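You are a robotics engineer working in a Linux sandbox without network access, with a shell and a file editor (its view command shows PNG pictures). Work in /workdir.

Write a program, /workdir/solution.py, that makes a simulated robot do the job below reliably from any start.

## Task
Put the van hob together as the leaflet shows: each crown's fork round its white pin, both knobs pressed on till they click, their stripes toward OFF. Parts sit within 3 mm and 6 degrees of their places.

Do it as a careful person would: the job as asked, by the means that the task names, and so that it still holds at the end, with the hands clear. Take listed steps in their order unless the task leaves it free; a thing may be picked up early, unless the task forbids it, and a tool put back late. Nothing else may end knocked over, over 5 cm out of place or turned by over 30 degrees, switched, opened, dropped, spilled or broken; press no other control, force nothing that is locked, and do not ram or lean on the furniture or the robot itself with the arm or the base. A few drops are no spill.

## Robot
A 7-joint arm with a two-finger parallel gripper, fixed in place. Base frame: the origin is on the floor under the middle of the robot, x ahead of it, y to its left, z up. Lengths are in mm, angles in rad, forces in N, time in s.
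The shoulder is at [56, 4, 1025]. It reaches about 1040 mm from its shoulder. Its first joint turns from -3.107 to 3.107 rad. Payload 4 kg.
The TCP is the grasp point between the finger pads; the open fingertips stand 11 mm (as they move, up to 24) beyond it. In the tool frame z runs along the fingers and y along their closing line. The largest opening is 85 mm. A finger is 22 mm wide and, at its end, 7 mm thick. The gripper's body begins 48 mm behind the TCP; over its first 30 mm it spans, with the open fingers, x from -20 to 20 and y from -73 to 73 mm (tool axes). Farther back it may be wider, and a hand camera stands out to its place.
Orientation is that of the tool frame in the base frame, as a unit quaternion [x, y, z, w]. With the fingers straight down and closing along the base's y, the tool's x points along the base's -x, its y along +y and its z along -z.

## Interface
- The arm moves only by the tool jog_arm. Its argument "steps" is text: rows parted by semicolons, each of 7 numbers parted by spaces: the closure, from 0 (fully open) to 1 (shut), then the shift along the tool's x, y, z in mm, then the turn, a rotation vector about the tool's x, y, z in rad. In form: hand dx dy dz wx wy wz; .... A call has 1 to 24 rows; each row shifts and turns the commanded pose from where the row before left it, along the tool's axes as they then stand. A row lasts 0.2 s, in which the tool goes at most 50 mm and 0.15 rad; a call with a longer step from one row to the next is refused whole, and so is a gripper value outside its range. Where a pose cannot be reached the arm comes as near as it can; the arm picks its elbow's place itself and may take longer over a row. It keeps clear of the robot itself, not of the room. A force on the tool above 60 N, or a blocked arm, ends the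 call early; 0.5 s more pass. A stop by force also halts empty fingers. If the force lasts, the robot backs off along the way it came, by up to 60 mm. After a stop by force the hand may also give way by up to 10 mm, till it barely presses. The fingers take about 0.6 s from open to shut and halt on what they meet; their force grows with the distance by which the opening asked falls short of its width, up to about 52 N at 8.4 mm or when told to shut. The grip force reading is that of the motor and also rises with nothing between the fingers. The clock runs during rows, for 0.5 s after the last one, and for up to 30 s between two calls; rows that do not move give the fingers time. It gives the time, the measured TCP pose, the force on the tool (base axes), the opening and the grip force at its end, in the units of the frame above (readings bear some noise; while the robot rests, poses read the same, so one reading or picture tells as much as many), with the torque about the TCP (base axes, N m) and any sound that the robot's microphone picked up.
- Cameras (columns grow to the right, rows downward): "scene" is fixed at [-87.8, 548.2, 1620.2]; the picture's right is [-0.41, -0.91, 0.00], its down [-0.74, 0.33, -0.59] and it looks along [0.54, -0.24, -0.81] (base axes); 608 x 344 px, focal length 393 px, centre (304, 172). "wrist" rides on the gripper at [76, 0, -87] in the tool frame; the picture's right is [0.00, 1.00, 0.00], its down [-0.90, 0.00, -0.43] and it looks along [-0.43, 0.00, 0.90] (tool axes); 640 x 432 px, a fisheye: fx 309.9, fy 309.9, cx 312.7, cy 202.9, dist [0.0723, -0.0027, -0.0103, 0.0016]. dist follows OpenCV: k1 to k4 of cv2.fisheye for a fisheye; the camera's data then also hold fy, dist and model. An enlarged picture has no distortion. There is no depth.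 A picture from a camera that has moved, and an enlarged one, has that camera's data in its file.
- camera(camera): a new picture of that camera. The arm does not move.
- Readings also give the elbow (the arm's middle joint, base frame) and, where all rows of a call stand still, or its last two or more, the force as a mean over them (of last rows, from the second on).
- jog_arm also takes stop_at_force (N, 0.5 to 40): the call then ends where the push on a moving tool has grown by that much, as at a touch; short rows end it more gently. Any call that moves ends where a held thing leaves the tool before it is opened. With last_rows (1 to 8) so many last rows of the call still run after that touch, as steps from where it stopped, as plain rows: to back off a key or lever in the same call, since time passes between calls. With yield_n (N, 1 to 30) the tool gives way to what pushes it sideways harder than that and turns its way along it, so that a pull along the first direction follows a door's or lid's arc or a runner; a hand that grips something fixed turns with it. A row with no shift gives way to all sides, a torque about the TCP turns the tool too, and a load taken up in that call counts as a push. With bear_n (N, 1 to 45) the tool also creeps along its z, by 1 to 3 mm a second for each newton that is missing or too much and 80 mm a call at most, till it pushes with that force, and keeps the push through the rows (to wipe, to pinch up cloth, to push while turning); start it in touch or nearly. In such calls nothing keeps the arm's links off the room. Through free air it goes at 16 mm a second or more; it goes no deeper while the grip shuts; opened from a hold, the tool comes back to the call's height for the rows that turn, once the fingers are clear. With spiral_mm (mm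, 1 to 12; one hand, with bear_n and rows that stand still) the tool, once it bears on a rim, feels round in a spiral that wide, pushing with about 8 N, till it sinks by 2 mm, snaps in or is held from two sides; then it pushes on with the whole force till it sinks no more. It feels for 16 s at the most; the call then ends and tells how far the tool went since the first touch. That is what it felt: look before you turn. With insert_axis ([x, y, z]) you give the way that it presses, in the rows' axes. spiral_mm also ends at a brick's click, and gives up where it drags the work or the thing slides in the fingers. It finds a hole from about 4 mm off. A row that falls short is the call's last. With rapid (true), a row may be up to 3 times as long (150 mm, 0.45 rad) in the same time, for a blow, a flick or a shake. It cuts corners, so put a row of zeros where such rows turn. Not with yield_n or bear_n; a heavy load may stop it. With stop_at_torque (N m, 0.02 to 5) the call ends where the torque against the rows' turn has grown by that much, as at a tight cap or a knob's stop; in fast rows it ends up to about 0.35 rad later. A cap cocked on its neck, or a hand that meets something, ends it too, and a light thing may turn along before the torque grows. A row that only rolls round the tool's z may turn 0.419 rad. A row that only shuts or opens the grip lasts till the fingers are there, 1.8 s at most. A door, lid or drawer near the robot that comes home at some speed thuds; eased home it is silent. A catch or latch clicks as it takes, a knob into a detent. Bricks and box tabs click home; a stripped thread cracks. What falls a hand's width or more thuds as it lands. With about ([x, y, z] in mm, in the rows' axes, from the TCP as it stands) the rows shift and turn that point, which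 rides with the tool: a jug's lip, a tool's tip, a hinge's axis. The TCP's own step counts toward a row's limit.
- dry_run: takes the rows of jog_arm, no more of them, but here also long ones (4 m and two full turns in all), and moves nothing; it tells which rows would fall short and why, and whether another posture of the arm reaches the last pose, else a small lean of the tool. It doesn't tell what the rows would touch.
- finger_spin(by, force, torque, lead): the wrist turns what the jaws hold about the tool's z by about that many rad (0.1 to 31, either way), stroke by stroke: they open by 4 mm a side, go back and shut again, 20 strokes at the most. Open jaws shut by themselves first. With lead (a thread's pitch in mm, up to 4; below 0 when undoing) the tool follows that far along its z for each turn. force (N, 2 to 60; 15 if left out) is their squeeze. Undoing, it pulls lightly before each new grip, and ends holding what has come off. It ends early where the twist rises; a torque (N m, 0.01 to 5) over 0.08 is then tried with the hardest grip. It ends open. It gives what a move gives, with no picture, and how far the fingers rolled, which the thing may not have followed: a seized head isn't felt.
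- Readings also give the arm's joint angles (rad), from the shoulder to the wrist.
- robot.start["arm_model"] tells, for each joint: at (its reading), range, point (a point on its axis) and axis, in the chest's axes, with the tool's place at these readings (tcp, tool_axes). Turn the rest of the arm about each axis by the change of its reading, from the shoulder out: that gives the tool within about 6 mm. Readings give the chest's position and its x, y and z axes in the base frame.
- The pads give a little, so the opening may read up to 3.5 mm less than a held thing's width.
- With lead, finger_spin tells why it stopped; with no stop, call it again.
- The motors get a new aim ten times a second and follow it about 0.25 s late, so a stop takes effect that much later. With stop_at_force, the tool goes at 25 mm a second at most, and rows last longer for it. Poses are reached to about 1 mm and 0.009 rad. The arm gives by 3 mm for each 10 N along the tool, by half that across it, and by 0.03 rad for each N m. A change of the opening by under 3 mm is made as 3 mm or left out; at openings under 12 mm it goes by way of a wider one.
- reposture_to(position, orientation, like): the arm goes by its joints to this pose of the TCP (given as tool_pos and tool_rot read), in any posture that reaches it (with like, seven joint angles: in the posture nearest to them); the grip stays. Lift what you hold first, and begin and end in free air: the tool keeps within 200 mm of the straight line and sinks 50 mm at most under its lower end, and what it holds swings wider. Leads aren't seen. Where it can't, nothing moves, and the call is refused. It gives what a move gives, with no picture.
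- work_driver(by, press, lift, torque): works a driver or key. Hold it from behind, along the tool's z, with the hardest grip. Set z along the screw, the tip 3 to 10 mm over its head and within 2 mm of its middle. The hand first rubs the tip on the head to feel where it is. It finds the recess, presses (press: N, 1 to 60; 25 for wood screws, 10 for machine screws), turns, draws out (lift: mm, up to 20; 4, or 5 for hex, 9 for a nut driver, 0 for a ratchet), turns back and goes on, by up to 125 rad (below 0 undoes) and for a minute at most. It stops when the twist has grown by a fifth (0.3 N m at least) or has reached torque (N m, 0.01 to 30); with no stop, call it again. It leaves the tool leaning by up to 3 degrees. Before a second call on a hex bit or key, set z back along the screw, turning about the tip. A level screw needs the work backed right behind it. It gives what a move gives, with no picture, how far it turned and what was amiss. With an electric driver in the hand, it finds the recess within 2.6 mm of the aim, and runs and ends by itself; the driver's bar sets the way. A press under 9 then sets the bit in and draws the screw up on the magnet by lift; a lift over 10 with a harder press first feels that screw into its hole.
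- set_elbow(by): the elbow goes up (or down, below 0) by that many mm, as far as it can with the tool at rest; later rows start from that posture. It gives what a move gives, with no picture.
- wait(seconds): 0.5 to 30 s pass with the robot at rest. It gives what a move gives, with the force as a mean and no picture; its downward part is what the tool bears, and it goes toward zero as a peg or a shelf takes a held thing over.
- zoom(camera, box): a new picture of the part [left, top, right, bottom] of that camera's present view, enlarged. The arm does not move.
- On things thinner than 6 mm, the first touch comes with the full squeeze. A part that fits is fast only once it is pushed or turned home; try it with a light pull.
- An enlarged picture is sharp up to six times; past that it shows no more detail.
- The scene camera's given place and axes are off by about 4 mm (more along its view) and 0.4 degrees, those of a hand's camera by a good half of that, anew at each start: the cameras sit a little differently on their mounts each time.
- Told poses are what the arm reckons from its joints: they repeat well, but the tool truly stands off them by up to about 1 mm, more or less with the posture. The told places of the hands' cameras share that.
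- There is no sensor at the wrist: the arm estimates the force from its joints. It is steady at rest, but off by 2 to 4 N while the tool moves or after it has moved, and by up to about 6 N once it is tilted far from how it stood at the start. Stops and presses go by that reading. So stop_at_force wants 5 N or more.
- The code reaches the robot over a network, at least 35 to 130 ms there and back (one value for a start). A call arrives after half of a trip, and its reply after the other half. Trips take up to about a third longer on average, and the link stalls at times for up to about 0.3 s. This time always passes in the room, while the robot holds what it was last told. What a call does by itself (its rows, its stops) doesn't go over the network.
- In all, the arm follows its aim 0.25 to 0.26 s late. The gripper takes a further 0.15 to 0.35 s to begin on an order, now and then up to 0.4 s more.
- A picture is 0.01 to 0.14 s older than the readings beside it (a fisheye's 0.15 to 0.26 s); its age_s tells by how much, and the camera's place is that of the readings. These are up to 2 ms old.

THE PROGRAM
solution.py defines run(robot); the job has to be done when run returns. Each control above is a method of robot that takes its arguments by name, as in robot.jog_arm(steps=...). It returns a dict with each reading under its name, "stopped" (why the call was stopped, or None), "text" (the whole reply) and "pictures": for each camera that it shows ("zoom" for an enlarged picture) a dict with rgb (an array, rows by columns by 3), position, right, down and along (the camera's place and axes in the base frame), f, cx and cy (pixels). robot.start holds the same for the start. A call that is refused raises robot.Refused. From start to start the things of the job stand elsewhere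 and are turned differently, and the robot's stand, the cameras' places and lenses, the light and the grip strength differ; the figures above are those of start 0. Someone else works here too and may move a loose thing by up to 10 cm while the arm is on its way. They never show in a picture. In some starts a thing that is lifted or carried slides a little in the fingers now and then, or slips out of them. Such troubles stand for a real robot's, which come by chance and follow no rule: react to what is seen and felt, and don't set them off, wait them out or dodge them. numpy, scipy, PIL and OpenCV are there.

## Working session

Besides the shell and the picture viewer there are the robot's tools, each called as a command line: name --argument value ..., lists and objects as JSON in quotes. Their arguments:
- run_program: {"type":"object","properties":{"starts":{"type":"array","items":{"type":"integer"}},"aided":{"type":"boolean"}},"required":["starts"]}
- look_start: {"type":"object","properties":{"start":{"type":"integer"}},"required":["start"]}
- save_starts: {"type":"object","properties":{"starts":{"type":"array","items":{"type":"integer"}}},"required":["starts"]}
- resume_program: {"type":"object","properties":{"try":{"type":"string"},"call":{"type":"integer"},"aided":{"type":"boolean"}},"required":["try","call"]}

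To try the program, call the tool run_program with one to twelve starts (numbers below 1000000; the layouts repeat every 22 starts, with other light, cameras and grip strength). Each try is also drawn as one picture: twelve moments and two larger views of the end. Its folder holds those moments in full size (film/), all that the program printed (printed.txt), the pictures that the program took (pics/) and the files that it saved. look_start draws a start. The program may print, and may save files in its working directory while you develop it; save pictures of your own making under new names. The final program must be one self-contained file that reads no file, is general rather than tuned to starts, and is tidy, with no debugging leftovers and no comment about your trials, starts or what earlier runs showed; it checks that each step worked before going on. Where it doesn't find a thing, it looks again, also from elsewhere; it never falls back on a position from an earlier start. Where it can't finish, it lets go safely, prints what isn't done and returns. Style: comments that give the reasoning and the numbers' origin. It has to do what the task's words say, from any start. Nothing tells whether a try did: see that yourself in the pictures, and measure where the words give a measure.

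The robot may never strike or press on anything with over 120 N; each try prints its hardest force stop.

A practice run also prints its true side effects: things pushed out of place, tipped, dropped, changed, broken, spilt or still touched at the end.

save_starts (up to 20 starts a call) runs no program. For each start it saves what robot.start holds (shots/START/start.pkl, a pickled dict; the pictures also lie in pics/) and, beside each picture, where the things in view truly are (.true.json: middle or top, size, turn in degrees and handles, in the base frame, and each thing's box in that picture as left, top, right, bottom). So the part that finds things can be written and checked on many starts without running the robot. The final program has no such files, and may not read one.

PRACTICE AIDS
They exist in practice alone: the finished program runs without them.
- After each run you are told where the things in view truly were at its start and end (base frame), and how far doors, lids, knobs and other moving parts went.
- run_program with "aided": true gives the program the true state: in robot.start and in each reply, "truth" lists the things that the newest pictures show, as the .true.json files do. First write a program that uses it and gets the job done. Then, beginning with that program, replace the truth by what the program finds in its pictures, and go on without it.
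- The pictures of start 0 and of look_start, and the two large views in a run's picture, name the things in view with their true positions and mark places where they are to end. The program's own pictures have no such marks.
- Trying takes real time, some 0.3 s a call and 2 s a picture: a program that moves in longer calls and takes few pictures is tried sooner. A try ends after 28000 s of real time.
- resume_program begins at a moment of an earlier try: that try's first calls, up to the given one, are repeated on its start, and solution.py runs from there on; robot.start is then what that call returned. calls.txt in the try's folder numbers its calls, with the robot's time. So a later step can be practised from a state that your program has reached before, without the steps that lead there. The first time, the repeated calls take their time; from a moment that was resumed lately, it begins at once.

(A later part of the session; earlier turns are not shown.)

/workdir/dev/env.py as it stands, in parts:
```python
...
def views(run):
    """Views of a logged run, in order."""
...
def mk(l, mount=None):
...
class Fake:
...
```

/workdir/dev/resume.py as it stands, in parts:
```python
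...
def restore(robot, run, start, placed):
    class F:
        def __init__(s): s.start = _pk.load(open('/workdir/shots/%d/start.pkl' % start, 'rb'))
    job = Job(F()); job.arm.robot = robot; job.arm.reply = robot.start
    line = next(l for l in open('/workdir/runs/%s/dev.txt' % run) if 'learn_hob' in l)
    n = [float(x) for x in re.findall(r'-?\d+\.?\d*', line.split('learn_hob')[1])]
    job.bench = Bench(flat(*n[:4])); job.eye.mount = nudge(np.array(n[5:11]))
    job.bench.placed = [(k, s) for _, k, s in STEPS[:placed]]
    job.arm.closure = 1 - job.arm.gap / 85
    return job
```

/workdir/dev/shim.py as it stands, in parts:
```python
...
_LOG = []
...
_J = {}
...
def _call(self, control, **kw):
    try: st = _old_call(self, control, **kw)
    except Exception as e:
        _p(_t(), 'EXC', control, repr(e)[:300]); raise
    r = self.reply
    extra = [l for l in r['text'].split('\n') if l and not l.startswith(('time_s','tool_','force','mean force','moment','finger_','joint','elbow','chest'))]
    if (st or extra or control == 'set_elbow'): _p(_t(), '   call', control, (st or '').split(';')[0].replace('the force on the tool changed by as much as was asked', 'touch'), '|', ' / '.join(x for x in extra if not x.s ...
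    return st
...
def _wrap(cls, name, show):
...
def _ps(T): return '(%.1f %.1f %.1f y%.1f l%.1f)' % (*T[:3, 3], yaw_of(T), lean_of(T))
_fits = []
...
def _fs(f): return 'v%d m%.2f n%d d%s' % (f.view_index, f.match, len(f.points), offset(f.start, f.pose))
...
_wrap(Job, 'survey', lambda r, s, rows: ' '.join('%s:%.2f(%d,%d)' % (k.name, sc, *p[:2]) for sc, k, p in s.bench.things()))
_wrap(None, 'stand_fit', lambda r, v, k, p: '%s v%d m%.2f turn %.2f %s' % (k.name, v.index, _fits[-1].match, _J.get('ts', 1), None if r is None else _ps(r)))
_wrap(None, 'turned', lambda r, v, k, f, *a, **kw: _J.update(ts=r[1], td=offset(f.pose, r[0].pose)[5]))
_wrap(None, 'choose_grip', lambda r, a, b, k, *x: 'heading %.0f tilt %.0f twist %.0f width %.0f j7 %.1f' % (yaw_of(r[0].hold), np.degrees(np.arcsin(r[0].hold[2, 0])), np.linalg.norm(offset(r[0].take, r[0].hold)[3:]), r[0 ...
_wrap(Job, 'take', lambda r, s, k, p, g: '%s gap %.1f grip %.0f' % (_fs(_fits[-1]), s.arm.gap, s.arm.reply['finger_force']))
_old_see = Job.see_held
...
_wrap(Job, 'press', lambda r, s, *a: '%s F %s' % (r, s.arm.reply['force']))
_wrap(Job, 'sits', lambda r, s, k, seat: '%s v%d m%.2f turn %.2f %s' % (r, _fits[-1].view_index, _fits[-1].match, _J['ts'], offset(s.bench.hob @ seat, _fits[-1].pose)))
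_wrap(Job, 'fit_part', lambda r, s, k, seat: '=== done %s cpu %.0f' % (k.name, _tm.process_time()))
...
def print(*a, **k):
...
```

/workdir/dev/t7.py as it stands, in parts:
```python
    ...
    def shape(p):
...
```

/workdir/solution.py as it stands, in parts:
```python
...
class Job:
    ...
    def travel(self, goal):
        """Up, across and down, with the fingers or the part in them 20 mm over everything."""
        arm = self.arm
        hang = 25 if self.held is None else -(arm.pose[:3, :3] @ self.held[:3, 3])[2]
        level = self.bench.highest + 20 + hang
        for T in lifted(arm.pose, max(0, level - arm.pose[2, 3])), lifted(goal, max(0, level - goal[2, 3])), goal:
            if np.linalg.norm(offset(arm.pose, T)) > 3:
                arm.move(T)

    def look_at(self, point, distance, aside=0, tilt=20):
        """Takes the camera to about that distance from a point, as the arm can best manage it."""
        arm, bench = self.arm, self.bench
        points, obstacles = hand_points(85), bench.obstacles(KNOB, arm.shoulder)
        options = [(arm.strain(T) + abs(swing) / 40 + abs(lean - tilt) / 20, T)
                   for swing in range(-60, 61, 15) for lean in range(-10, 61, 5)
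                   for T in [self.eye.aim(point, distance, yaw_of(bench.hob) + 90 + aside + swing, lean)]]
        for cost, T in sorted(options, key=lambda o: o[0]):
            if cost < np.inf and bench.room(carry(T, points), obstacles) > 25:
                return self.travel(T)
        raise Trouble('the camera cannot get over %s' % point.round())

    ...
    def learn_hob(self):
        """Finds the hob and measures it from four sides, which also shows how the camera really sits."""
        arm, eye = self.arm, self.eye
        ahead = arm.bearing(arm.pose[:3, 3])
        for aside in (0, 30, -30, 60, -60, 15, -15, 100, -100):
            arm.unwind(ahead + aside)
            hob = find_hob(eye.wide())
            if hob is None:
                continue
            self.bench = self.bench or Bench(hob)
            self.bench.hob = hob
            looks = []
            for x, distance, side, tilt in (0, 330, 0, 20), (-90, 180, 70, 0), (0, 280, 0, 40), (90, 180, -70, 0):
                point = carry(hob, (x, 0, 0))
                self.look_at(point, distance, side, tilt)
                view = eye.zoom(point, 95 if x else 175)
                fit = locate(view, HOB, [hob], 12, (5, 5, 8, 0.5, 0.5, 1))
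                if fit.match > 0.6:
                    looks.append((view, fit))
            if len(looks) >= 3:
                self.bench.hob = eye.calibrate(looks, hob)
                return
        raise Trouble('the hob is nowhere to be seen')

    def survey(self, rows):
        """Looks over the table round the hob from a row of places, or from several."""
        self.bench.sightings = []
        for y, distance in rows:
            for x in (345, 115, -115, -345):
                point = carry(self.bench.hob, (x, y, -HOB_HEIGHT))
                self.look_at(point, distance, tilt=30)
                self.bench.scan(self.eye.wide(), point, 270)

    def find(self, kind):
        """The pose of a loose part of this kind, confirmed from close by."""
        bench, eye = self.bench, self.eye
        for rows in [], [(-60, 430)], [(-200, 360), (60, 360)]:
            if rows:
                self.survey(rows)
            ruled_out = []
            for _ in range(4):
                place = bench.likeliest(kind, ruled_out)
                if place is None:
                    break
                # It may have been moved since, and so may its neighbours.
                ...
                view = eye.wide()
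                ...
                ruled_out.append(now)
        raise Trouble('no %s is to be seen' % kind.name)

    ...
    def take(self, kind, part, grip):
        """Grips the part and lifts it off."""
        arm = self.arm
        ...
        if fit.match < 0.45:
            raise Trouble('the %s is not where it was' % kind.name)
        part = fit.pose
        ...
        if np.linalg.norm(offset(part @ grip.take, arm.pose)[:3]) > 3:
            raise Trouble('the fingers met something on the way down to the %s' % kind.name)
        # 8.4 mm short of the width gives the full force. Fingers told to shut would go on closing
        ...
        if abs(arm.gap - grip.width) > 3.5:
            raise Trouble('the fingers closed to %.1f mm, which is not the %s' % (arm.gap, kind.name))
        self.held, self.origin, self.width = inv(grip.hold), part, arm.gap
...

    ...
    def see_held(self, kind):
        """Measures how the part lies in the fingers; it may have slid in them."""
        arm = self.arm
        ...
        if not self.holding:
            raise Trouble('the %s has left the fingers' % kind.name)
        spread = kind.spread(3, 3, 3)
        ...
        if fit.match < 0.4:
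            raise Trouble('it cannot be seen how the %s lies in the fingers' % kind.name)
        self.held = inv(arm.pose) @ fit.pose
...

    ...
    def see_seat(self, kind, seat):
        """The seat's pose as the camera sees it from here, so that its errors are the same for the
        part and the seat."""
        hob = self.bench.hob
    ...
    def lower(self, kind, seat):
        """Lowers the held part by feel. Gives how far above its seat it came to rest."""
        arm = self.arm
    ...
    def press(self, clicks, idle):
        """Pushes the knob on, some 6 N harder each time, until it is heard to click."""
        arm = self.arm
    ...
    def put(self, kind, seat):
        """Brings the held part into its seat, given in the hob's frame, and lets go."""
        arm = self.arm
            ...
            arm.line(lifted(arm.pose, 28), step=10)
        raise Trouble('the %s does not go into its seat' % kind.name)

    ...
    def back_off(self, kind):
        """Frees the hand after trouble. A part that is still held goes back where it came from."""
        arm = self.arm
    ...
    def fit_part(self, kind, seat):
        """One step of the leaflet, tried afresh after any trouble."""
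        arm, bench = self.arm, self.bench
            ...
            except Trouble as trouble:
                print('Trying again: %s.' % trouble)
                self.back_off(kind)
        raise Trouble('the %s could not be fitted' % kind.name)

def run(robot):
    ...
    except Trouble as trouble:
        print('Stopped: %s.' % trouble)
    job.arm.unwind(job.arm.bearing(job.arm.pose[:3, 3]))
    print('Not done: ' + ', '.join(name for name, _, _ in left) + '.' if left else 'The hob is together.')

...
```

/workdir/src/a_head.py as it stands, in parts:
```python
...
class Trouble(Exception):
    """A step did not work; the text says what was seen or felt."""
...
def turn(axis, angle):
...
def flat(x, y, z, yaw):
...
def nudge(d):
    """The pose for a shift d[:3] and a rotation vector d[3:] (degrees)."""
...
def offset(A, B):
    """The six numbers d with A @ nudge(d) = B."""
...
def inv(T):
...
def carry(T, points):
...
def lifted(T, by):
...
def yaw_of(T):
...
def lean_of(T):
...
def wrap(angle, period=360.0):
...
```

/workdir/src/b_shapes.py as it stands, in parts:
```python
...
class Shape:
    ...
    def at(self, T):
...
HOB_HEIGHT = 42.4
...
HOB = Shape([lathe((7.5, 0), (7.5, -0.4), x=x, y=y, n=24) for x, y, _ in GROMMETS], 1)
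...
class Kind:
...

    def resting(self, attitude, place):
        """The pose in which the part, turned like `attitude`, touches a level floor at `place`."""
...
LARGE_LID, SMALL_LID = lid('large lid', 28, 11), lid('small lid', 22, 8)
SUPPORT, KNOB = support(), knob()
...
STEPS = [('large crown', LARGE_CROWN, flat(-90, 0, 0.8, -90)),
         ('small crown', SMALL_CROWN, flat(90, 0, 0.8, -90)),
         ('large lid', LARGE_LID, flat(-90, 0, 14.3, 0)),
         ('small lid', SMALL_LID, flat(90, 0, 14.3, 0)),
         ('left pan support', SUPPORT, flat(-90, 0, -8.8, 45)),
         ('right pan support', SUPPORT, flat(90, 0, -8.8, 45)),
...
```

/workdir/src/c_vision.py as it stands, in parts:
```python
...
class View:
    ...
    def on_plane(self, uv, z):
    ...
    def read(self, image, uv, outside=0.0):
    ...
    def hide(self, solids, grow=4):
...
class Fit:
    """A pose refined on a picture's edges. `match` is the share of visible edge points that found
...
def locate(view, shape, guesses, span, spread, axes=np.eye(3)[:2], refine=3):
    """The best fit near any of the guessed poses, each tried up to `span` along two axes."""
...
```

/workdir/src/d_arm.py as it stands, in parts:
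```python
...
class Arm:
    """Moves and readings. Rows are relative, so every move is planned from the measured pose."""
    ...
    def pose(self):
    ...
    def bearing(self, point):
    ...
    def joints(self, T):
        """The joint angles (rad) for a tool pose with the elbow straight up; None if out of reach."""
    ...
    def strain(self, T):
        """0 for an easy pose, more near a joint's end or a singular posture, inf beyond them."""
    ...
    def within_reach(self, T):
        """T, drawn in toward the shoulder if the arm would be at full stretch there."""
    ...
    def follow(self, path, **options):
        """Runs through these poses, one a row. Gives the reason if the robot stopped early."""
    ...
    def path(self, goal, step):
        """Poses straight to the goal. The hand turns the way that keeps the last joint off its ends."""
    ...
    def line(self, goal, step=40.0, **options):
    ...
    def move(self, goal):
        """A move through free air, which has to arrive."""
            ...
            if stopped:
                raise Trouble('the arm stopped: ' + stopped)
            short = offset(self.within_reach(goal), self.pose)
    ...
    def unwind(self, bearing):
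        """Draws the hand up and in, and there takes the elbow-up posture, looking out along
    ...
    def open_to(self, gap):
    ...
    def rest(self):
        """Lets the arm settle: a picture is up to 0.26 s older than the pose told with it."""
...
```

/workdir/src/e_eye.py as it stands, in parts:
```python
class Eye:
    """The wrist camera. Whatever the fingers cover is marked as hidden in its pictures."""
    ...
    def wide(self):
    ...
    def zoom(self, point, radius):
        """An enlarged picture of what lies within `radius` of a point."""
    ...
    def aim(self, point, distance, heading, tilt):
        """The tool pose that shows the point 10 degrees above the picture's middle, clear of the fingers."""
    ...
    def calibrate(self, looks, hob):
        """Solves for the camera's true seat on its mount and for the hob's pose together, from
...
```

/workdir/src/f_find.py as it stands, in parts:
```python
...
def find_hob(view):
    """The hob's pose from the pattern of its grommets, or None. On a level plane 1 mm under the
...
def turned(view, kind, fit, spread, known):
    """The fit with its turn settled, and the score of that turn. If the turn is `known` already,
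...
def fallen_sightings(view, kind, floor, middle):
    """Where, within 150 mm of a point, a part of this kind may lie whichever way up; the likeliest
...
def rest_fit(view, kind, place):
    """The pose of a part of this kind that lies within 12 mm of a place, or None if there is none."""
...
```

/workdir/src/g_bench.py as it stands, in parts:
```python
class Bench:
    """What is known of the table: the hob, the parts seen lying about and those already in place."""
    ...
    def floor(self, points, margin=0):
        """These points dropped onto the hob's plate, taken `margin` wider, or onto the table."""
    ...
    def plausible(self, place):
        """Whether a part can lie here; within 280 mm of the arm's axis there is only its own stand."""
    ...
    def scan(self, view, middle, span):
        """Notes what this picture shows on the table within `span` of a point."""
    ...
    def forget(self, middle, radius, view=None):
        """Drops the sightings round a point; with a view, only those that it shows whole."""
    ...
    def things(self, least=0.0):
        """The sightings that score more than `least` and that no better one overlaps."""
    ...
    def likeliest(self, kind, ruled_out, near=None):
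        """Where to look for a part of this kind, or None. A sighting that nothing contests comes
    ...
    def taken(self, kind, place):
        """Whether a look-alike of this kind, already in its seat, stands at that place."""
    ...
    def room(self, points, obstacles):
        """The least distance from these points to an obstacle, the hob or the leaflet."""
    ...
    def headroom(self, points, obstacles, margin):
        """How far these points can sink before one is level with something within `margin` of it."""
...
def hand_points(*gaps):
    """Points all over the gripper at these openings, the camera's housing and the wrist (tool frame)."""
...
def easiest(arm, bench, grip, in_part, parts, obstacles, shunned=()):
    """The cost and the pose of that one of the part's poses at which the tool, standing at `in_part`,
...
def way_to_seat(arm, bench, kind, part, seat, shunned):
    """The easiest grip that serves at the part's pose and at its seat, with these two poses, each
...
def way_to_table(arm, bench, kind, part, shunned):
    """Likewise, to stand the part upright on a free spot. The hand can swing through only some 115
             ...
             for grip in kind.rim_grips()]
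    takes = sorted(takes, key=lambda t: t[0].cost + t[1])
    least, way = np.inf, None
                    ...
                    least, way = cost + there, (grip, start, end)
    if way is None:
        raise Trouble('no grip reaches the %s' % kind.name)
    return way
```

```bash
cd /workdir && python3 - <<'EOF'
def sub(f, a, b, n=1):
    s = open(f).read(); assert s.count(a) == n, (f, a, s.count(a)); open(f, 'w').write(s.replace(a, b))
f = 'src/g_bench.py'
s = open(f).read(); i = s.index("    takes = sorted(takes"); j = s.index("    if way is None:\n        raise")
s = s[:i] + '''    options = []
    for (grip, here, start), lean in itertools.product([t for t in takes if t[1] < np.inf], range(-70, 71, 10)):
        end = kind.resting(nudge(np.r_[0, 0, 0, lean * grip.hold[:3, 1]]), np.zeros(3))
        if (end @ grip.hold)[2, 2] < 0:
            # The part's height counts too, so that it is not propped up on its fork.
            options.append((grip.cost + here + abs(lean) / 10 + kind.middle(end)[2] / 3, grip, start, end))
    least, way = np.inf, None
    for cost, grip, start, end in sorted(options, key=lambda o: o[0]):
        if cost < least:
            ends = [flat(*spot, side) @ end for spot in spots for side in range(0, 360, 30)]
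            there, end = easiest(arm, bench, grip, grip.hold, ends, obstacles, shunned)
            if cost + there < least:
                least, way = cost + there, (grip, start, end)
''' + s[j:]
open(f, 'w').write(s)
EOF
cat > src/h_job.py <<'EOF'


# ------------------------------------------------------------------------------------------ job

class Job:
    def __init__(self, robot):
        self.arm = Arm(robot)
        self.eye = Eye(self.arm)
        self.bench = None
        self.last = None        # where the part that is being fitted was last known to be
        self.held = None        # its pose in the tool's frame, while it is in the fingers
        self.origin = None      # the pose that it was taken from
        self.width = 0.0        # the opening that was read when it was gripped

    # Moving

    def travel(self, goal):
        """Up, across and down, with the fingers or the part in them 20 mm over everything."""
        arm = self.arm
        hang = 25 if self.held is None else -(arm.pose[:3, :3] @ self.held[:3, 3])[2]
        level = self.bench.highest + 20 + hang
        for T in lifted(arm.pose, max(0, level - arm.pose[2, 3])), lifted(goal, max(0, level - goal[2, 3])), goal:
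            if np.linalg.norm(offset(arm.pose, T)) > 3:
                arm.move(T)

    def convey(self, kind, goal):
        """Carries the held part gently, 12 mm over whatever is under it and round things rather
        than over them. From so low it cannot turn over or bounce off the table if it slips."""
        arm, bench = self.arm, self.bench
        points = np.vstack([hand_points(round(arm.gap)), carry(self.held, kind.points)])
        straight, obstacles = np.array(arm.path(goal, 8)), bench.obstacles()
        rows = np.arange(len(straight))
        sideways = np.sin(np.pi * rows / rows[-1])[:, None] * np.cross((0, 0, 1), goal[:3, 3] - arm.pose[:3, 3])
        routes = []
        for bow in 0, 0.1, -0.1, 0.2, -0.2:
            route = np.array([arm.within_reach(pose(bow * s) @ T) for s, T in zip(sideways, straight)])
            least = np.array([T[2, 3] + 12 - bench.headroom(carry(T, points), obstacles, 10) for T in route])
            least[[0, -1]] = np.maximum(least[[0, -1]], (arm.pose[2, 3], goal[2, 3]))
            route[:, 2, 3] = (least - 12 * np.abs(rows - rows[:, None])).max(1)     # it climbs in good time
            fall = route[:, 2, 3] - bench.floor(route[:, :3, 3])[:, 2]
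            routes.append((fall.mean() + 20 * abs(bow), list(route)))
        route = min(routes, key=lambda r: r[0])[1]
        stopped = (arm.line(lifted(arm.pose, route[0][2, 3] - arm.pose[2, 3]), step=10)
                   or arm.follow(route, stop_at_force=15))
        if stopped:
            raise Trouble('the arm stopped: ' + stopped)
        arm.move(goal)

    def look_at(self, point, distance, aside=0, tilt=20):
        """Takes the camera to about that distance from a point, as the arm can best manage it.
        Tells whether it got there."""
        arm, bench = self.arm, self.bench
        points, obstacles = hand_points(85), bench.obstacles()
        options = [(arm.strain(T) + abs(swing) / 40 + abs(lean - tilt) / 20, T)
                   for swing in range(-60, 61, 15) for lean in range(-10, 61, 5)
                   for T in [self.eye.aim(point, distance, yaw_of(bench.hob) + 90 + aside + swing, lean)]]
        goal = next((T for cost, T in sorted(options, key=lambda o: o[0])
                     if cost < np.inf and bench.room(carry(T, points), obstacles) > 25), None)
        for _ in range(0 if goal is None else 2):
            try:
                self.travel(goal)
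                return True
            except Trouble:
                arm.unwind(arm.bearing(point))
        return False

    # Finding

    def learn_hob(self):
        """Finds the hob and measures it from four sides, which also shows how the camera really sits."""
        arm, eye = self.arm, self.eye
        ahead = arm.bearing(arm.pose[:3, 3])
        for aside in (0, 30, -30, 60, -60, 15, -15, 100, -100):
            arm.unwind(ahead + aside)
            hob = find_hob(eye.wide())
            if hob is None:
                continue
            self.bench, looks = Bench(hob, arm.shoulder), []
            for x, distance, side, tilt in (0, 330, 0, 20), (-90, 180, 70, 0), (0, 280, 0, 40), (90, 180, -70, 0):
                point = carry(hob, (x, 0, 0))
                if self.look_at(point, distance, side, tilt):
                    view = eye.zoom(point, 95 if x else 175)
                    fit = locate(view, HOB, [hob], 12, (5, 5, 8, 0.5, 0.5, 1))
                    looks += [(view, fit)] if fit.match > 0.6 else []
            if len(looks) >= 3:
                self.bench.hob = eye.calibrate(looks, hob)
                return
        raise Trouble('the hob is nowhere to be seen')

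    def survey(self, rows):
        """Looks over the table round the hob from a row of places, or from several."""
        bench = self.bench
        bench.sightings = []
        for (y, distance), x in itertools.product(rows, (345, 115, -115, -345)):
            point = carry(bench.hob, (x, y, -HOB_HEIGHT))
            if self.look_at(point, distance, tilt=30):
                bench.scan(self.eye.wide(), point, 270)
        bench.stands = bench.stands or [place for _, _, place in bench.things(0.45)]

    def refresh(self, place):
        """Looks afresh at the table round a place, for things may have been moved. Gives the view."""
        view = self.eye.wide()
        self.bench.forget(place, 160, view)
        self.bench.scan(view, place, 220)
        return view

    def confirm(self, kind, place):
        """The pose of a loose part of this kind at that place, from close by, or None."""
        part = rest_fit(self.eye.zoom(place + (0, 0, kind.height / 2), kind.radius + 25), kind, place)
        return None if part is None or self.bench.taken(kind, kind.middle(part)) else part

    def follow_up(self, kind):
        """Goes after the likeliest sightings of a kind."""
        bench, ruled_out = self.bench, []
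        for _ in range(4):
            place = bench.likeliest(kind, ruled_out)
            if place is None:
                break
            if not self.look_at(place, 250 + kind.radius):
                ruled_out.append(place)
                continue
            self.refresh(place)
            now = bench.likeliest(kind, ruled_out, place)
            if now is not None and np.linalg.norm(now - place) < 40:
                part = self.confirm(kind, now)
                if part is not None:
                    return part
                ruled_out.append(now)
        return None

    def comb(self, kind, middle, aside):
        """Searches round a point for a part that may have fallen, on the table or on the hob."""
        bench = self.bench
        middle = bench.floor(middle)
        others = [p for _, k, p in bench.things(0.42) if np.linalg.norm(p - middle) > k.radius]
        if not self.look_at(middle, 300 + kind.radius, aside):
            return None
        places = [p for p in fallen_sightings(self.refresh(middle), kind, bench.floor, middle)
                  if bench.plausible(p) and not bench.taken(kind, p)]
        # What was lying there before is tried last.
        for place in sorted(places[:5], key=lambda p: any(np.linalg.norm(p - q) < 20 for q in others)):
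            part = self.confirm(kind, place) if self.look_at(place, 220 + kind.radius, aside) else None
            if part is not None:
                return part
        return None

    def searches(self, kind, aside):
        """What ever wider searches for a part come up with."""
        if self.last is not None:
            yield self.comb(kind, self.last, aside)
        yield self.follow_up(kind)
        for rows in [(-60, 430)], [(-200, 360), (60, 360)]:
            self.survey(rows)
            yield self.follow_up(kind)
        for y, x in itertools.product((-170, 20), (0, -200, 200, -400, 400)):
            yield self.comb(kind, carry(self.bench.hob, (x, y, 0)), aside)

    def find(self, kind, aside):
        for part in self.searches(kind, aside):
            if part is not None:
                self.last = kind.middle(part)
                return part
        raise Trouble('no %s is to be seen' % kind.name)

    def close_up(self, kind, T):
        return self.eye.zoom(kind.middle(T), kind.radius + 15)

    # Taking

    def take(self, kind, part, grip):
        """Grips the part and lifts it off."""
        arm = self.arm
        self.travel(lifted(part @ grip.take, 45))
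        arm.open_to(grip.opening)
        lean = 0.3 if lean_of(part) < 1.5 else 1.5
        fit = Fit(self.close_up(kind, part), kind.shape, part, (3, 3, 1.5, lean, lean, 0.3), reach=3)
        if fit.match < 0.45:
            raise Trouble('the %s is not where it was' % kind.name)
        part = fit.pose
        arm.line(lifted(part @ grip.take, 25), step=20, stop_at_force=8)
        arm.rest()
        arm.line(part @ grip.take, step=5, stop_at_force=8)
        arm.rest()
        if np.linalg.norm(offset(part @ grip.take, arm.pose)[:3]) > 3:
            raise Trouble('the fingers met something on the way down to the %s' % kind.name)
        # 6 mm short of the width gives some 35 N. Fingers told to shut would go on closing behind
        # a round part that slips, and shoot it away like a pip.
        arm.open_to(grip.width - 6 if grip.width > 20 else 0)
        arm.rest()
        if abs(arm.gap - grip.width) > 3.5:
            raise Trouble('the fingers closed to %.1f mm, which is not the %s' % (arm.gap, kind.name))
        self.held, self.origin, self.width = inv(grip.hold), part, arm.gap
        self.bench.forget(kind.middle(part), kind.radius)
        arm.move(lifted(arm.pose, 14))
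        self.see_held(kind)

    @property
    def holding(self):
        return self.held is not None and self.arm.gap > self.width - 2.5

    def see_held(self, kind):
        """Measures how the part lies in the fingers; it may have slid in them."""
        arm = self.arm
        view = self.close_up(kind, arm.pose @ self.held)
        if not self.holding:
            raise Trouble('the %s has left the fingers' % kind.name)
        spread = kind.spread(3, 3, 3)
        fit = Fit(view, kind.shape, arm.pose @ self.held, spread, reach=3)
        if fit.match < 0.75:
            swings = [arm.pose @ turn('y', a) @ self.held for a in range(-30, 31, 5)]
            slid = locate(view, kind.shape, swings, 12, spread, arm.pose[:3, [0, 2]].T)
            fit = slid if slid.match > fit.match + 0.05 else fit
        fit = turned(view, kind, fit, spread, known=True)[0]
        if fit.match < 0.4:
            raise Trouble('it cannot be seen how the %s lies in the fingers' % kind.name)
        self.held = inv(arm.pose) @ fit.pose
        return fit

    # Placing

    def see_seat(self, kind, seat):
        """The seat's pose as the camera sees it from here, so that its errors are the same for the
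        part and the seat."""
        hob = self.bench.hob
        view = self.eye.zoom(carry(hob, (seat[0, 3], 0, 0)), 100)
        view.hide(kind.shape.at(self.arm.pose @ self.held))
        for k, T in self.bench.placed:
            view.hide(k.shape.at(hob @ T))
        # With no grommet in sight, the fit stays as the hob was measured at first.
        return Fit(view, HOB, hob, (1.5, 1.5, 1, 0.2, 0.2, 0.3), reach=3).pose @ seat

    def lower(self, kind, seat):
        """Lowers the held part by feel. Gives how far above its seat it came to rest."""
        arm = self.arm
        goal = seat @ inv(self.held)
        arm.line(lifted(goal, kind.entry + 4), step=5, stop_at_force=8)
        # The seat's chamfer may stop a first, light try; the arm yields sideways to a second.
        for force in 8, 12:
            arm.rest()
            arm.line(lifted(goal, -4), step=1.5, stop_at_force=force)
            arm.rest()
            height = arm.pose[2, 3] - goal[2, 3]
            if height < 1.5:
                break
        return height

    def press(self, clicks, idle):
        """Pushes the knob on, some 6 N harder each time, until it is heard to click."""
        arm = self.arm
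        for _ in range(14):
            if arm.clicks > clicks or arm.push - idle > 50:
                break
            arm.line(lifted(arm.pose, -2), step=1)
        arm.line(lifted(arm.pose, max(0.3 * (arm.push - idle - 5), 0)), step=3)    # the arm gives 0.3 mm/N
        return arm.clicks > clicks

    def let_go(self):
        if self.held is not None:
            self.last = (self.arm.pose @ self.held)[:3, 3]
        self.arm.open_to(max(self.arm.gap + 12, 20))
        self.held = None
        self.arm.line(lifted(self.arm.pose, 50), step=25)

    def put(self, kind, seat):
        """Brings the held part into its seat, given in the hob's frame, and lets go."""
        arm = self.arm
        self.convey(kind, lifted(self.bench.hob @ seat @ inv(self.held), 28))
        for _ in range(3):
            self.see_held(kind)
            seen = self.see_seat(kind, seat)
            clicks, idle = arm.clicks, arm.push
            height = self.lower(kind, seen)
            if height < 2.5 and (kind is not KNOB or self.press(clicks, idle)):
                return self.let_go()
            arm.line(lifted(seen @ inv(self.held), 28), step=10)
        raise Trouble('the %s does not go into its seat' % kind.name)

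    def set_down(self, kind, part):
        """Lowers the held part till it touches at that pose, and lets go."""
        self.convey(kind, lifted(part @ inv(self.held), 14))
        self.arm.line(lifted(self.arm.pose, -19), step=3, stop_at_force=6)
        self.let_go()

    def sits(self, kind, seat):
        """Whether the part is seen in its seat."""
        view, spread = self.close_up(kind, seat), kind.spread(3, 3, 3)
        fit = turned(view, kind, Fit(view, kind.shape, seat, spread, reach=3), spread, known=True)[0]
        return fit.match > 0.4 and kind.agrees(fit.pose, seat)

    def back_off(self, kind):
        """Frees the hand after trouble. A part that is still held goes back where it came from."""
        for _ in range(2):
            if self.holding:
                try:
                    self.arm.line(lifted(self.arm.pose, 15), step=10)
                    return self.set_down(kind, self.origin)
                except Trouble as trouble:
                    print('Putting the %s back: %s.' % (kind.name, trouble))
        if self.holding:
            self.arm.line(lifted(self.arm.pose, -150), stop_at_force=6)
        self.let_go()

    def fit_part(self, kind, seat):
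        """One step of the leaflet, tried afresh after any trouble."""
        arm, bench = self.arm, self.bench
        self.last, shunned, clicks = None, [], arm.clicks
        for attempt in range(10):
            arm.unwind(arm.bearing(bench.hob[:3, 3]))
            arm.open_to(85)
            part = self.find(kind, (0, 0, 40, -40)[attempt % 4])
            if kind.agrees(part, bench.hob @ seat) and (kind is not KNOB or arm.clicks > clicks):
                return
            try:
                way = way_to_seat(arm, bench, kind, part, bench.hob @ seat, shunned)
                grip, start, end = way or way_to_table(arm, bench, kind, part, shunned)
                shunned.append(start @ grip.take)
                self.take(kind, start, grip)
                if way is None:
                    self.set_down(kind, end)
                    continue
                self.put(kind, inv(bench.hob) @ end)
                if self.sits(kind, end):
                    return
                raise Trouble('the %s is not seen to sit right' % kind.name)
            except Trouble as trouble:
                print('Trying again: %s.' % trouble)
                self.back_off(kind)
        raise Trouble('the %s could not be fitted' % kind.name)


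def run(robot):
    job = Job(robot)
    left = list(STEPS)
    try:
        job.learn_hob()
        while left:
            _, kind, seat = left[0]
            job.fit_part(kind, seat)
            job.bench.placed.append((kind, seat))
            left.pop(0)
    except Trouble as trouble:
        print('Stopped: %s.' % trouble)
    job.arm.unwind(job.arm.bearing(job.arm.pose[:3, 3]))
    print('Not done: ' + ', '.join(name for name, _, _ in left) + '.' if left else 'The hob is together.')
EOF
python3 - <<'EOF'
def sub(f, a, b, n=1):
    s = open(f).read(); assert s.count(a) == n, (f, a, s.count(a)); open(f, 'w').write(s.replace(a, b))
sub('/workdir/src/b_shapes.py', '''    def resting(self, attitude, place):''', '''    def agrees(self, T, seat):
        """Whether the pose T is that of the seat, well within the 3 mm and 6 degrees allowed."""
        d = offset(seat, T)
        askew = wrap(d[5], self.period) if self.period else 0
        return np.linalg.norm(d[:3]) < 2.5 and np.hypot(lean_of(inv(seat) @ T), askew) < 5

    def resting(self, attitude, place):''')
f='/workdir/dev/shim.py'
sub(f, "_wrap(None, 'stand_fit', lambda r, v, k, p: '%s v%d m%.2f turn %.2f %s' % (k.name, v.index, _fits[-1].match, _J.get('ts', 1), None if r is None else _ps(r)))",
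 "_wrap(None, 'rest_fit', lambda r, v, k, p: '%s v%d at (%d,%d,%d) %s -> %s' % (k.name, v.index, *p, _J.pop('tl', ''), None if r is None else _ps(r)))\n"
 "_wrap(None, 'fallen_sightings', lambda r, v, k, f, m: 'v%d round %s: %s cpu %.0f' % (v.index, m.round(), ' '.join('(%d,%d)' % tuple(p[:2]) for p in r[:7]), _tm.process_time()))\n"
 "_wrap(Job, 'look_at', lambda r, s, p, *a, **k: None if r else 'FAILED %s' % p)\n_wrap(Job, 'convey', lambda r, s, *a: 'at %s' % s.arm.pose[:3, 3])\n_wrap(Job, 'set_down', lambda r, s, k, p: _ps(p))")
sub(f, "_J.update(ts=r[1], td=offset(f.pose, r[0].pose)[5]))", "_J.update(ts=r[1], td=offset(f.pose, r[0].pose)[5], tl=(_J.get('tl', '') if _sys._getframe(2).f_code.co_name == 'fit' else '') + ('[m%.2f t%.2f l%.0f]' % (r[0].match, r[1], lean_of(r[0].pose)) if _sys._getframe(2).f_code.co_name == 'fit' else '')))")
sub(f, "_wrap(None, 'choose_grip', lambda r, a, b, k, *x: 'heading", "_wrap(None, 'way_to_table', lambda r, a, b, k, *x: 'cost %.1f take tilt %.0f cam %.2f end %s tilt %.0f cpu %.0f' % (r[0].cost, 180 - lean_of(r[1] @ r[0].take), (r[1] @ r[0].take)[2, 0], _ps(r[2]), 180 - lean_of(r[2] @ r[0].hold), _tm.process_time()))\n_wrap(None, 'way_to_seat', lambda r, a, b, k, *x: 'None' if r is None else 'heading")
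sub(f, "_wrap(Job, 'take', lambda r, s, k, p, g: '%s gap %.1f grip %.0f' % (_fs(_fits[-1]), s.arm.gap, s.arm.reply['finger_force']))",
 "_wrap(Job, 'take', lambda r, s, k, p, g: 'm%.2f d%s gap %.1f grip %.0f' % (_LOG[-2]['fits'][0][3], offset(*_LOG[-2]['fits'][0][1:3]), s.arm.gap, s.arm.reply['finger_force']))")
sub(f, "offset(s.bench.hob @ seat, _fits[-1].pose)", "offset(seat, _fits[-1].pose)")
sub(f, "'F', r['force'], 'gap', r['finger_gap'])", "'F', r['force'], 'gap', r['finger_gap'], 'at', r['tool_pos'])")
sub('/workdir/dev/resume.py', "Bench(flat(*n[:4]))", "Bench(flat(*n[:4]), job.arm.shoulder)")
EOF
cat > dev/t9.py <<'EOF'
exec(open('/workdir/dev/env.py').read())
import time
L = views('009_start8'); v = mk(L[33]); t=time.time()
T = rest_fit(v, LARGE_LID, np.array([281,274,740.8])); print(T, time.time()-t)
arm = Arm(Fake(8)); b = Bench(flat(622.1,282.1,783.2,-45.3), arm.shoulder)
b.placed=[(k,s) for _,k,s in STEPS[:2]]
for i in (5,6,7,8): 
    vv=mk(L[i]); b.scan(vv, vv.on_plane(np.array([312.,150]), b.table), 270)
print([(k.name,round(s,2),p.round()) for s,k,p in b.things(0.4)]); b.stands=[p for s,k,p in b.things(0.45)]
b.forget(np.array([307,340,740]),30); b.forget(np.array([664,-53,740]),30); b.forget(np.array([204,413,740]),30)
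t=time.time(); print(fallen_sightings(mk(L[31]), LARGE_LID, b.floor, np.array([365,344,740.8])), time.time()-t)
t=time.time(); print(way_to_seat(arm,b,LARGE_LID,T,b.hob@STEPS[2][2],[]), time.time()-t)
t=time.time(); g,s,e=way_to_table(arm,b,LARGE_LID,T,[]); print(g.cost, s@g.take, e, e@g.hold, lean_of(e), time.time()-t); print(arm.joints(s@g.take), arm.joints(e@g.hold))
EOF
python3 dev/t9.py
```

```text
[[  1.    -0.    -0.04 281.47]
 [  0.    -1.     0.02 272.88]
 [ -0.04  -0.02  -1.   756.02]
 [  0.     0.     0.     1.  ]] 0.46885013580322266
[('small lid', np.float32(0.68), array([ 781., -110.,  741.])), ('pan support', np.float32(0.65), array([873.,  93., 741.])), ('knob', np.float32(0.62), array([515., 108., 741.])), ('large lid', np.float32(0.62), array([307., 342., 741.])), ('pan support', np.float32(0.58), array([382., 540., 741.])), ('large crown', np.float32(0.57), array([663., -54., 741.])), ('knob', np.float32(0.55), array([751.,  26., 741.])), ('small crown', np.float32(0.52), array([206., 413., 741.]))]
[array([285. , 276. , 740.8]), array([417. , 284. , 740.8]), array([337. , 492. , 740.8]), array([469. , 404. , 740.8]), array([453. , 392. , 740.8]), array([409. , 484. , 740.8]), array([449. , 252. , 740.8]), array([289. , 228. , 740.8]), array([261. , 220. , 740.8]), array([425. , 364. , 740.8]), array([393. , 308. , 740.8]), array([321. , 492. , 740.8]), array([233. , 264. , 740.8]), array([393. , 332. , 740.8])] 2.027076482772827
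None 0.03852391242980957
1 [[  0.36   0.86  -0.35 284.22]
 [  0.68  -0.5   -0.54 276.65]
 [ -0.64  -0.05  -0.76 766.43]
 [  0.     0.     0.     1.  ]] [[ -0.34  -0.    -0.94 212.59]
 [  0.    -1.     0.   413.16]
 [ -0.94  -0.     0.34 765.06]
 [  0.     0.     0.     1.  ]] [[ -0.34   0.    -0.94 223.97]
 [ -0.     1.     0.   413.16]
 [  0.94   0.    -0.34 765.82]
 [  0.     0.     0.     1.  ]] 69.99999999999999 0.1622300148010254
[0.93 1.02 0.   1.45 0.04 1.38 0.12] [ 0.74  1.36  0.    1.08 -0.7   1.76  2.68]
```

```bash
cd /workdir && cat > dev/x2.py <<'EOF'
def run(robot):
    job = restore(robot, '009_start8', 8, 2); arm = job.arm; b = job.bench
    b.stands = [np.array([x, y, b.table]) for x, y in ((781,-110),(873,93),(515,108),(307,342),(382,540),(663,-54),(751,26),(206,413))]
    old = job.find
    def find(kind, aside):
        if job.last is None: job.last = np.array([365., 344, 830])
        return old(kind, aside)
    job.find = find
    try: job.fit_part(*STEPS[2][1:])
    finally: _pk.dump(_LOG, open('log.pkl', 'wb'))
EOF
cat src/*.py dev/shim.py dev/resume.py dev/x2.py > solution.py
```

```text
(no output)
```

resume_program --try "009_start8" --call 157

```text
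start 8: the program crashed; ended at 836 s after 435 calls; force stops 0; side effects: none; picture: runs/011_start8/film.png
truly, at the start (base frame, mm): large burner crown middle [668.0, -60.0, 750.0], turned 35.0 degrees; large burner lid middle [308.0, 343.0, 747.0], turned -31.0 degrees; small burner crown middle [199.0, 415.0, 750.0], turned -105.0 degrees; small burner lid middle [781.0, -109.0, 747.0], turned -31.0 degrees; pan support middle [380.0, 541.0, 764.0], turned 161.0 degrees; pan support middle [874.0, 93.0, 764.0], turned 76.0 degrees; hob knob middle [754.0, 26.0, 753.0], turned 45.0 degrees; hob knob middle [516.0, 107.0, 753.0], turned 167.0 degrees; van hob middle [605.0, 265.0, 771.0], turned -45.0 degrees
truly, at the end (base frame, mm): large burner crown middle [555.0, 343.0, 793.0], turned -45.0 degrees; large burner lid middle [559.0, 347.0, 804.0], turned 22.0 degrees; small burner crown middle [682.0, 215.0, 793.0], turned -44.0 degrees; small burner lid middle [781.0, -109.0, 747.0], turned -31.0 degrees; pan support middle [380.0, 541.0, 764.0], turned 161.0 degrees; pan support middle [874.0, 93.0, 764.0], turned 76.0 degrees; hob knob middle [754.0, 26.0, 753.0], turned 45.0 degrees; hob knob middle [516.0, 107.0, 753.0], turned 167.0 degrees
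Trying again: the large lid is not where it was.
Traceback (most recent call last):
  File "solution.py", line 1428, in run
    try: job.fit_part(*STEPS[2][1:])
         ~~~~~~~~~~~~^^^^^^^^^^^^^^^
  File "solution.py", line 1360, in f
    try: r = old(*a, **k)
             ~~~^^^^^^^^^
  File "solution.py", line 1292, in fit_part
    part = self.find(kind, (0, 0, 40, -40)[attempt % 4])
  File "solution.py", line 1426, in find
    return old(kind, aside)
  File "solution.py", line 1145, in find
    raise Trouble('no %s is to be seen' % kind.name)
<run_path>.Trouble: no large lid is to be seen
```

```bash
cd /workdir && cut -c1-220 runs/011_start8/dev.txt
```

```text
 247.0 fallen_sightings v0 round [365. 344. 741.]: (453,252) (269,255) (337,492) (413,488) (505,440) (445,376) (429,360) cpu 3
 252.2 rest_fit large lid v1 at (453,252,740) [m0.05 t1.00 l0][m0.12 t1.00 l91] -> None
 255.9 rest_fit large lid v2 at (269,255,740) [m0.03 t1.00 l0][m0.27 t1.00 l88] -> None
 259.8 rest_fit large lid v3 at (337,492,740) [m0.05 t1.00 l0][m0.14 t1.00 l104] -> None
 262.9 rest_fit large lid v4 at (413,488,740) [m0.04 t1.00 l0][m0.51 t1.00 l92] -> None
 266.3 rest_fit large lid v5 at (505,440,740) [m0.04 t1.00 l0][m0.16 t1.00 l94] -> None
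 284.3 survey small lid:0.69(780,-108) pan support:0.65(872,91) knob:0.62(515,107) knob:0.59(754,26) pan support:0.58(380,540) knob:0.32(285,662) knob:0.30(319,181)
 292.0 rest_fit large lid v11 at (779,-115,740) [m0.10 t1.00 l0][m0.18 t1.00 l25] -> None
 323.5 survey pan support:0.64(380,540) small lid:0.63(780,-108) pan support:0.62(872,91) knob:0.57(515,107) knob:0.55(754,26)
 331.1 rest_fit large lid v21 at (779,-115,740) [m0.11 t1.00 l0][m0.18 t1.00 l29] -> None
 336.0 fallen_sightings v22 round [501. 163. 741.]: (377,142) (373,102) (505,114) (541,310) (517,186) (413,110) (533,174) cpu 11
 340.8 rest_fit large lid v23 at (377,142,740) [m0.05 t1.00 l0][m0.18 t1.00 l94] -> None
 343.7 rest_fit large lid v24 at (373,102,740) [m0.05 t1.00 l0][m0.28 t1.00 l97] -> None
 347.5 rest_fit large lid v25 at (541,310,780) [m0.06 t1.00 l0][m0.16 t1.00 l93] -> None
 351.0 rest_fit large lid v26 at (517,186,740) [m0.04 t1.00 l0][m0.13 t1.00 l97] -> None
 353.9 rest_fit large lid v27 at (505,114,740) [m0.04 t1.00 l0][m0.15 t1.00 l36] -> None
 358.0 fallen_sightings v28 round [361. 305. 741.]: (268,252) (280,240) (276,200) (436,376) (452,372) (228,192) (484,420) cpu 15
 362.7 rest_fit large lid v29 at (268,252,740) [m0.04 t1.00 l0][m0.26 t1.00 l93] -> None
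 365.5 rest_fit large lid v30 at (280,240,740) [m0.02 t1.00 l0][m0.24 t1.00 l92] -> None
 368.5 rest_fit large lid v31 at (276,200,740) [m0.08 t1.00 l0][m0.31 t1.00 l89] -> None
 372.2 rest_fit large lid v32 at (436,376,740) [m0.04 t1.00 l0][m0.08 t1.00 l92] -> None
 375.1 rest_fit large lid v33 at (452,372,780) [m0.04 t1.00 l0][m0.11 t1.00 l87] -> None
 379.9 fallen_sightings v34 round [642.  20. 741.]: (761,-103) (501,0) (529,100) (717,116) (697,80) (749,16) (737,120) cpu 19
 384.6 rest_fit large lid v35 at (501,0,740) [m0.03 t1.00 l0][m0.18 t1.00 l87] -> None
 388.6 rest_fit large lid v36 at (717,116,780) [m0.01 t1.00 l0][m0.08 t1.00 l93] -> None
 391.7 rest_fit large lid v37 at (697,80,740) [m0.02 t1.00 l0][m0.11 t1.00 l90] -> None
 396.0 rest_fit large lid v38 at (761,-103,740) [m0.10 t1.00 l0][m0.18 t1.00 l26] -> None
 401.0 rest_fit large lid v39 at (529,100,740) [m0.06 t1.00 l0][m0.14 t1.00 l35] -> None
 406.2 fallen_sightings v40 round [220. 447. 741.]: (323,538) (179,342) (191,330) (163,358) (115,298) (367,474) (127,366) cpu 24
 411.9 rest_fit large lid v41 at (323,538,740) [m0.08 t1.00 l0][m0.21 t1.00 l89] -> None
 415.9 rest_fit large lid v42 at (179,342,740) [m0.04 t1.00 l0][m0.30 t1.00 l85] -> None
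 418.9 rest_fit large lid v43 at (191,330,740) [m0.02 t1.00 l0][m0.24 t1.00 l91] -> None
 422.8 rest_fit large lid v44 at (163,358,740) [m0.06 t1.00 l0][m0.18 t1.00 l88] -> None
 426.1 rest_fit large lid v45 at (115,298,740) [m0.08 t1.00 l0][m0.32 t1.00 l90] -> None
 434.6 fallen_sightings v46 round [ 783. -122.  741.]: (778,-113) (750,10) (894,-77) (682,-161) (718,-197) (662,-141) (870,-101) cpu 29
 439.5 rest_fit large lid v47 at (778,-113,740) [m0.10 t1.00 l0][m0.17 t1.00 l25] -> None
 443.0 rest_fit large lid v48 at (894,-77,740) [m0.03 t1.00 l0][m0.39 t1.00 l91] -> None
 447.6 rest_fit large lid v49 at (682,-161,740) [m0.00 t1.00 l0][m0.15 t1.00 l89] -> None
 450.7 rest_fit large lid v50 at (718,-197,740) [m0.04 t1.00 l0][m0.33 t1.00 l86] -> None
 454.6 rest_fit large lid v51 at (750,10,740) [m0.05 t1.00 l0][m0.15 t1.00 l89] -> None
 459.1 fallen_sightings v52 round [636. 296. 781.]: (556,348) (684,356) (728,312) (500,192) (652,388) (664,376) (560,324) cpu 34
 464.2 rest_fit large lid v53 at (556,348,780) [m0.11 t1.00 l0][m0.25 t1.00 l33] -> None
 468.4 rest_fit large lid v54 at (684,356,740) [m0.03 t1.00 l0][m0.65 t1.00 l92] -> (694.4 350.6 769.2 y-142.6 l91.8)
 468.4 way_to_seat None
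 468.4 way_to_table cost 1.0 take tilt 12 cam 0.20 end (206.0 417.5 754.2 y90.0 l40.0) tilt 40 cpu 35
 475.2 TROUBLE in take the large lid is not where it was
 475.2 PRINT Trying again: the large lid is not where it was.
 478.5 back_off done at [692.8 348.5 882.1]
 490.9 fallen_sightings v56 round [689. 346. 741.]: (793,437) (557,345) (729,305) (717,317) (657,377) (597,441) (781,253) cpu 37
 496.0 rest_fit large lid v57 at (793,437,740) [m0.16 t1.00 l0][m0.21 t1.00 l91] -> None
 499.9 rest_fit large lid v58 at (557,345,780) [m0.10 t1.00 l0][m0.24 t1.00 l30] -> None
 503.8 rest_fit large lid v59 at (729,305,740) [m0.04 t1.00 l0][m0.08 t1.00 l93] -> None
 506.5 rest_fit large lid v60 at (717,317,740) [m0.04 t1.00 l0][m0.08 t1.00 l93] -> None
 509.8 rest_fit large lid v61 at (657,377,740) [m0.04 t1.00 l0][m0.39 t1.00 l93] -> None
 522.8 rest_fit large lid v64 at (779,-116,740) [m0.11 t1.00 l0][m0.18 t1.00 l29] -> None
 537.4 survey small lid:0.68(780,-108) pan support:0.65(872,91) knob:0.61(515,107) pan support:0.59(380,540) knob:0.59(751,26)
 545.0 rest_fit large lid v70 at (779,-115,740) [m0.12 t1.00 l0][m0.19 t1.00 l30] -> None
 575.7 survey pan support:0.65(873,93) pan support:0.63(380,540) small lid:0.63(780,-108) knob:0.56(515,107) knob:0.56(754,26)
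 585.6 rest_fit large lid v80 at (779,-115,740) [m0.12 t1.00 l0][m0.19 t1.00 l30] -> None
 590.2 fallen_sightings v81 round [501. 163. 741.]: (373,102) (381,142) (541,310) (513,118) (413,110) (529,174) (513,194) cpu 45
 595.4 rest_fit large lid v82 at (373,102,740) [m0.05 t1.00 l0][m0.45 t1.00 l98] -> None
 598.4 rest_fit large lid v83 at (381,142,740) [m0.04 t1.00 l0][m0.19 t1.00 l96] -> None
 602.1 rest_fit large lid v84 at (541,310,780) [m0.07 t1.00 l0][m0.17 t1.00 l93] -> None
 606.0 rest_fit large lid v85 at (413,110,740) [m0.04 t1.00 l0][m0.16 t1.00 l95] -> None
 609.3 rest_fit large lid v86 at (513,118,740) [m0.05 t1.00 l0][m0.16 t1.00 l36] -> None
 613.5 fallen_sightings v87 round [361. 305. 741.]: (268,252) (280,240) (436,372) (272,204) (452,372) (228,192) (412,332) cpu 50
 618.4 rest_fit large lid v88 at (268,252,740) [m0.02 t1.00 l0][m0.25 t1.00 l93] -> None
 621.3 rest_fit large lid v89 at (280,240,740) [m0.02 t1.00 l0][m0.24 t1.00 l93] -> None
 625.0 rest_fit large lid v90 at (436,372,740) [m0.06 t1.00 l0][m0.15 t1.00 l94] -> None
 628.7 rest_fit large lid v91 at (272,204,740) [m0.08 t1.00 l0][m0.33 t1.00 l89] -> None
 632.6 rest_fit large lid v92 at (452,372,780) [m0.04 t1.00 l0][m0.09 t1.00 l89] -> None
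 637.4 fallen_sightings v93 round [642.  20. 741.]: (761,-103) (501,0) (525,96) (697,80) (745,16) (717,116) (529,112) cpu 55
 642.7 rest_fit large lid v94 at (501,0,740) [m0.04 t1.00 l0][m0.19 t1.00 l83] -> None
 646.7 rest_fit large lid v95 at (697,80,740) [m0.02 t1.00 l0][m0.08 t1.00 l90] -> None
 650.4 rest_fit large lid v96 at (761,-103,740) [m0.12 t1.00 l0][m0.20 t1.00 l27] -> None
 654.7 rest_fit large lid v97 at (525,96,740) [m0.06 t1.00 l0][m0.13 t1.00 l95] -> None
 658.6 rest_fit large lid v98 at (745,16,740) [m0.06 t1.00 l0][m0.17 t1.00 l89] -> None
 665.9 fallen_sightings v99 round [220. 447. 741.]: (323,538) (179,342) (191,330) (163,358) (367,474) (107,350) (307,494) cpu 60
 671.3 rest_fit large lid v100 at (323,538,740) [m0.05 t1.00 l0][m0.23 t1.00 l90] -> None
 675.1 rest_fit large lid v101 at (179,342,740) [m0.04 t1.00 l0][m0.28 t1.00 l85] -> None
 678.0 rest_fit large lid v102 at (191,330,740) [m0.04 t1.00 l0][m0.28 t1.00 l94] -> None
 681.0 rest_fit large lid v103 at (163,358,740) [m0.06 t1.00 l0][m0.20 t1.00 l90] -> None
 684.9 rest_fit large lid v104 at (367,474,740) [m0.04 t1.00 l0][m0.15 t1.00 l105] -> None
 691.6 fallen_sightings v105 round [ 783. -122.  741.]: (778,-113) (750,10) (894,-77) (686,-165) (714,-197) (634,-109) (874,26) cpu 64
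 696.4 rest_fit large lid v106 at (778,-113,740) [m0.10 t1.00 l0][m0.17 t1.00 l24] -> None
 699.8 rest_fit large lid v107 at (894,-77,740) [m0.03 t1.00 l0][m0.39 t1.00 l91] -> None
 703.9 rest_fit large lid v108 at (686,-165,740) [m0.00 t1.00 l0][m0.16 t1.00 l91] -> None
 707.1 rest_fit large lid v109 at (714,-197,740) [m0.02 t1.00 l0][m0.15 t1.00 l88] -> None
 711.1 rest_fit large lid v110 at (750,10,740) [m0.05 t1.00 l0][m0.15 t1.00 l91] -> None
 715.6 fallen_sightings v111 round [636. 296. 781.]: (556,348) (684,356) (728,312) (560,324) (492,200) (664,384) (508,208) cpu 69
 720.3 rest_fit large lid v112 at (556,348,780) [m0.11 t1.00 l0][m0.31 t1.00 l14] -> None
 723.9 rest_fit large lid v113 at (684,356,740) [m0.02 t1.00 l0][m0.38 t1.00 l92] -> None
 726.9 rest_fit large lid v114 at (728,312,740) [m0.02 t1.00 l0][m0.38 t1.00 l92] -> None
 730.5 rest_fit large lid v115 at (560,324,780) [m0.08 t1.00 l0][m0.19 t1.00 l27] -> None
 733.9 rest_fit large lid v116 at (492,200,740) [m0.03 t1.00 l0][m0.39 t1.00 l87] -> None
 737.8 fallen_sightings v117 round [496. 438. 741.]: (563,342) (439,538) (427,498) (399,582) (383,482) (543,354) (495,434) cpu 74
 742.7 rest_fit large lid v118 at (563,342,780) [m0.10 t1.00 l0][m0.24 t1.00 l31] -> None
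 746.8 rest_fit large lid v119 at (439,538,740) [m0.06 t1.00 l0][m0.18 t1.00 l90] -> None
 749.6 rest_fit large lid v120 at (427,498,740) [m0.07 t1.00 l0][m0.15 t1.00 l104] -> None
 752.9 rest_fit large lid v121 at (399,582,740) [m0.09 t1.00 l0][m0.12 t1.00 l23] -> None
 756.2 rest_fit large lid v122 at (383,482,740) [m0.08 t1.00 l0][m0.37 t1.00 l84] -> None
 761.5 fallen_sightings v123 round [777. 154. 741.]: (824,134) (812,94) (744,22) (816,54) (748,130) (904,138) (744,146) cpu 78
 766.7 rest_fit large lid v124 at (824,134,740) [m0.07 t1.00 l0][m0.20 t1.00 l90] -> None
 769.8 rest_fit large lid v125 at (812,94,740) [m0.06 t1.00 l0][m0.24 t1.00 l88] -> None
 772.7 rest_fit large lid v126 at (816,54,740) [m0.03 t1.00 l0][m0.47 t1.00 l88] -> None
 776.0 rest_fit large lid v127 at (748,130,740) [m0.03 t1.00 l0][m0.07 t1.00 l90] -> None
 779.4 rest_fit large lid v128 at (744,22,740) [m0.05 t1.00 l0][m0.15 t1.00 l89] -> None
 785.8 fallen_sightings v129 round [355. 580. 741.]: (338,580) (322,580) (418,504) (310,540) (446,544) (374,484) (378,496) cpu 84
 790.5 rest_fit large lid v130 at (338,580,740) [m0.10 t1.00 l0][m0.15 t1.00 l104] -> None
 793.3 rest_fit large lid v131 at (322,580,740) [m0.04 t1.00 l0][m0.24 t1.00 l90] -> None
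 797.2 rest_fit large lid v132 at (418,504,740) [m0.07 t1.00 l0][m0.34 t1.00 l89] -> None
 800.5 rest_fit large lid v133 at (310,540,740) [m0.05 t1.00 l0][m0.24 t1.00 l86] -> None
 804.1 rest_fit large lid v134 at (446,544,740) [m0.06 t1.00 l0][m0.17 t1.00 l86] -> None
 810.5 fallen_sightings v135 round [918.  12. 741.]: (1037,71) (769,159) (1065,103) (829,47) (785,-108) (829,115) (1005,35) cpu 88
 816.4 rest_fit large lid v136 at (1037,71,740) [m0.00 t1.00 l0][m0.38 t1.00 l102] -> None
 821.6 rest_fit large lid v137 at (769,159,740) [m0.04 t1.00 l0][m0.09 t1.00 l94] -> None
 826.8 rest_fit large lid v138 at (1065,103,740) [m0.00 t1.00 l0][m0.38 t1.00 l90] -> None
 831.8 rest_fit large lid v139 at (829,47,740) [m0.08 t1.00 l0][m0.31 t1.00 l85] -> None
 835.4 rest_fit large lid v140 at (785,-108,740) [m0.09 t1.00 l0][m0.18 t1.00 l28] -> None
 835.4 TROUBLE in fit_part no large lid is to be seen
```

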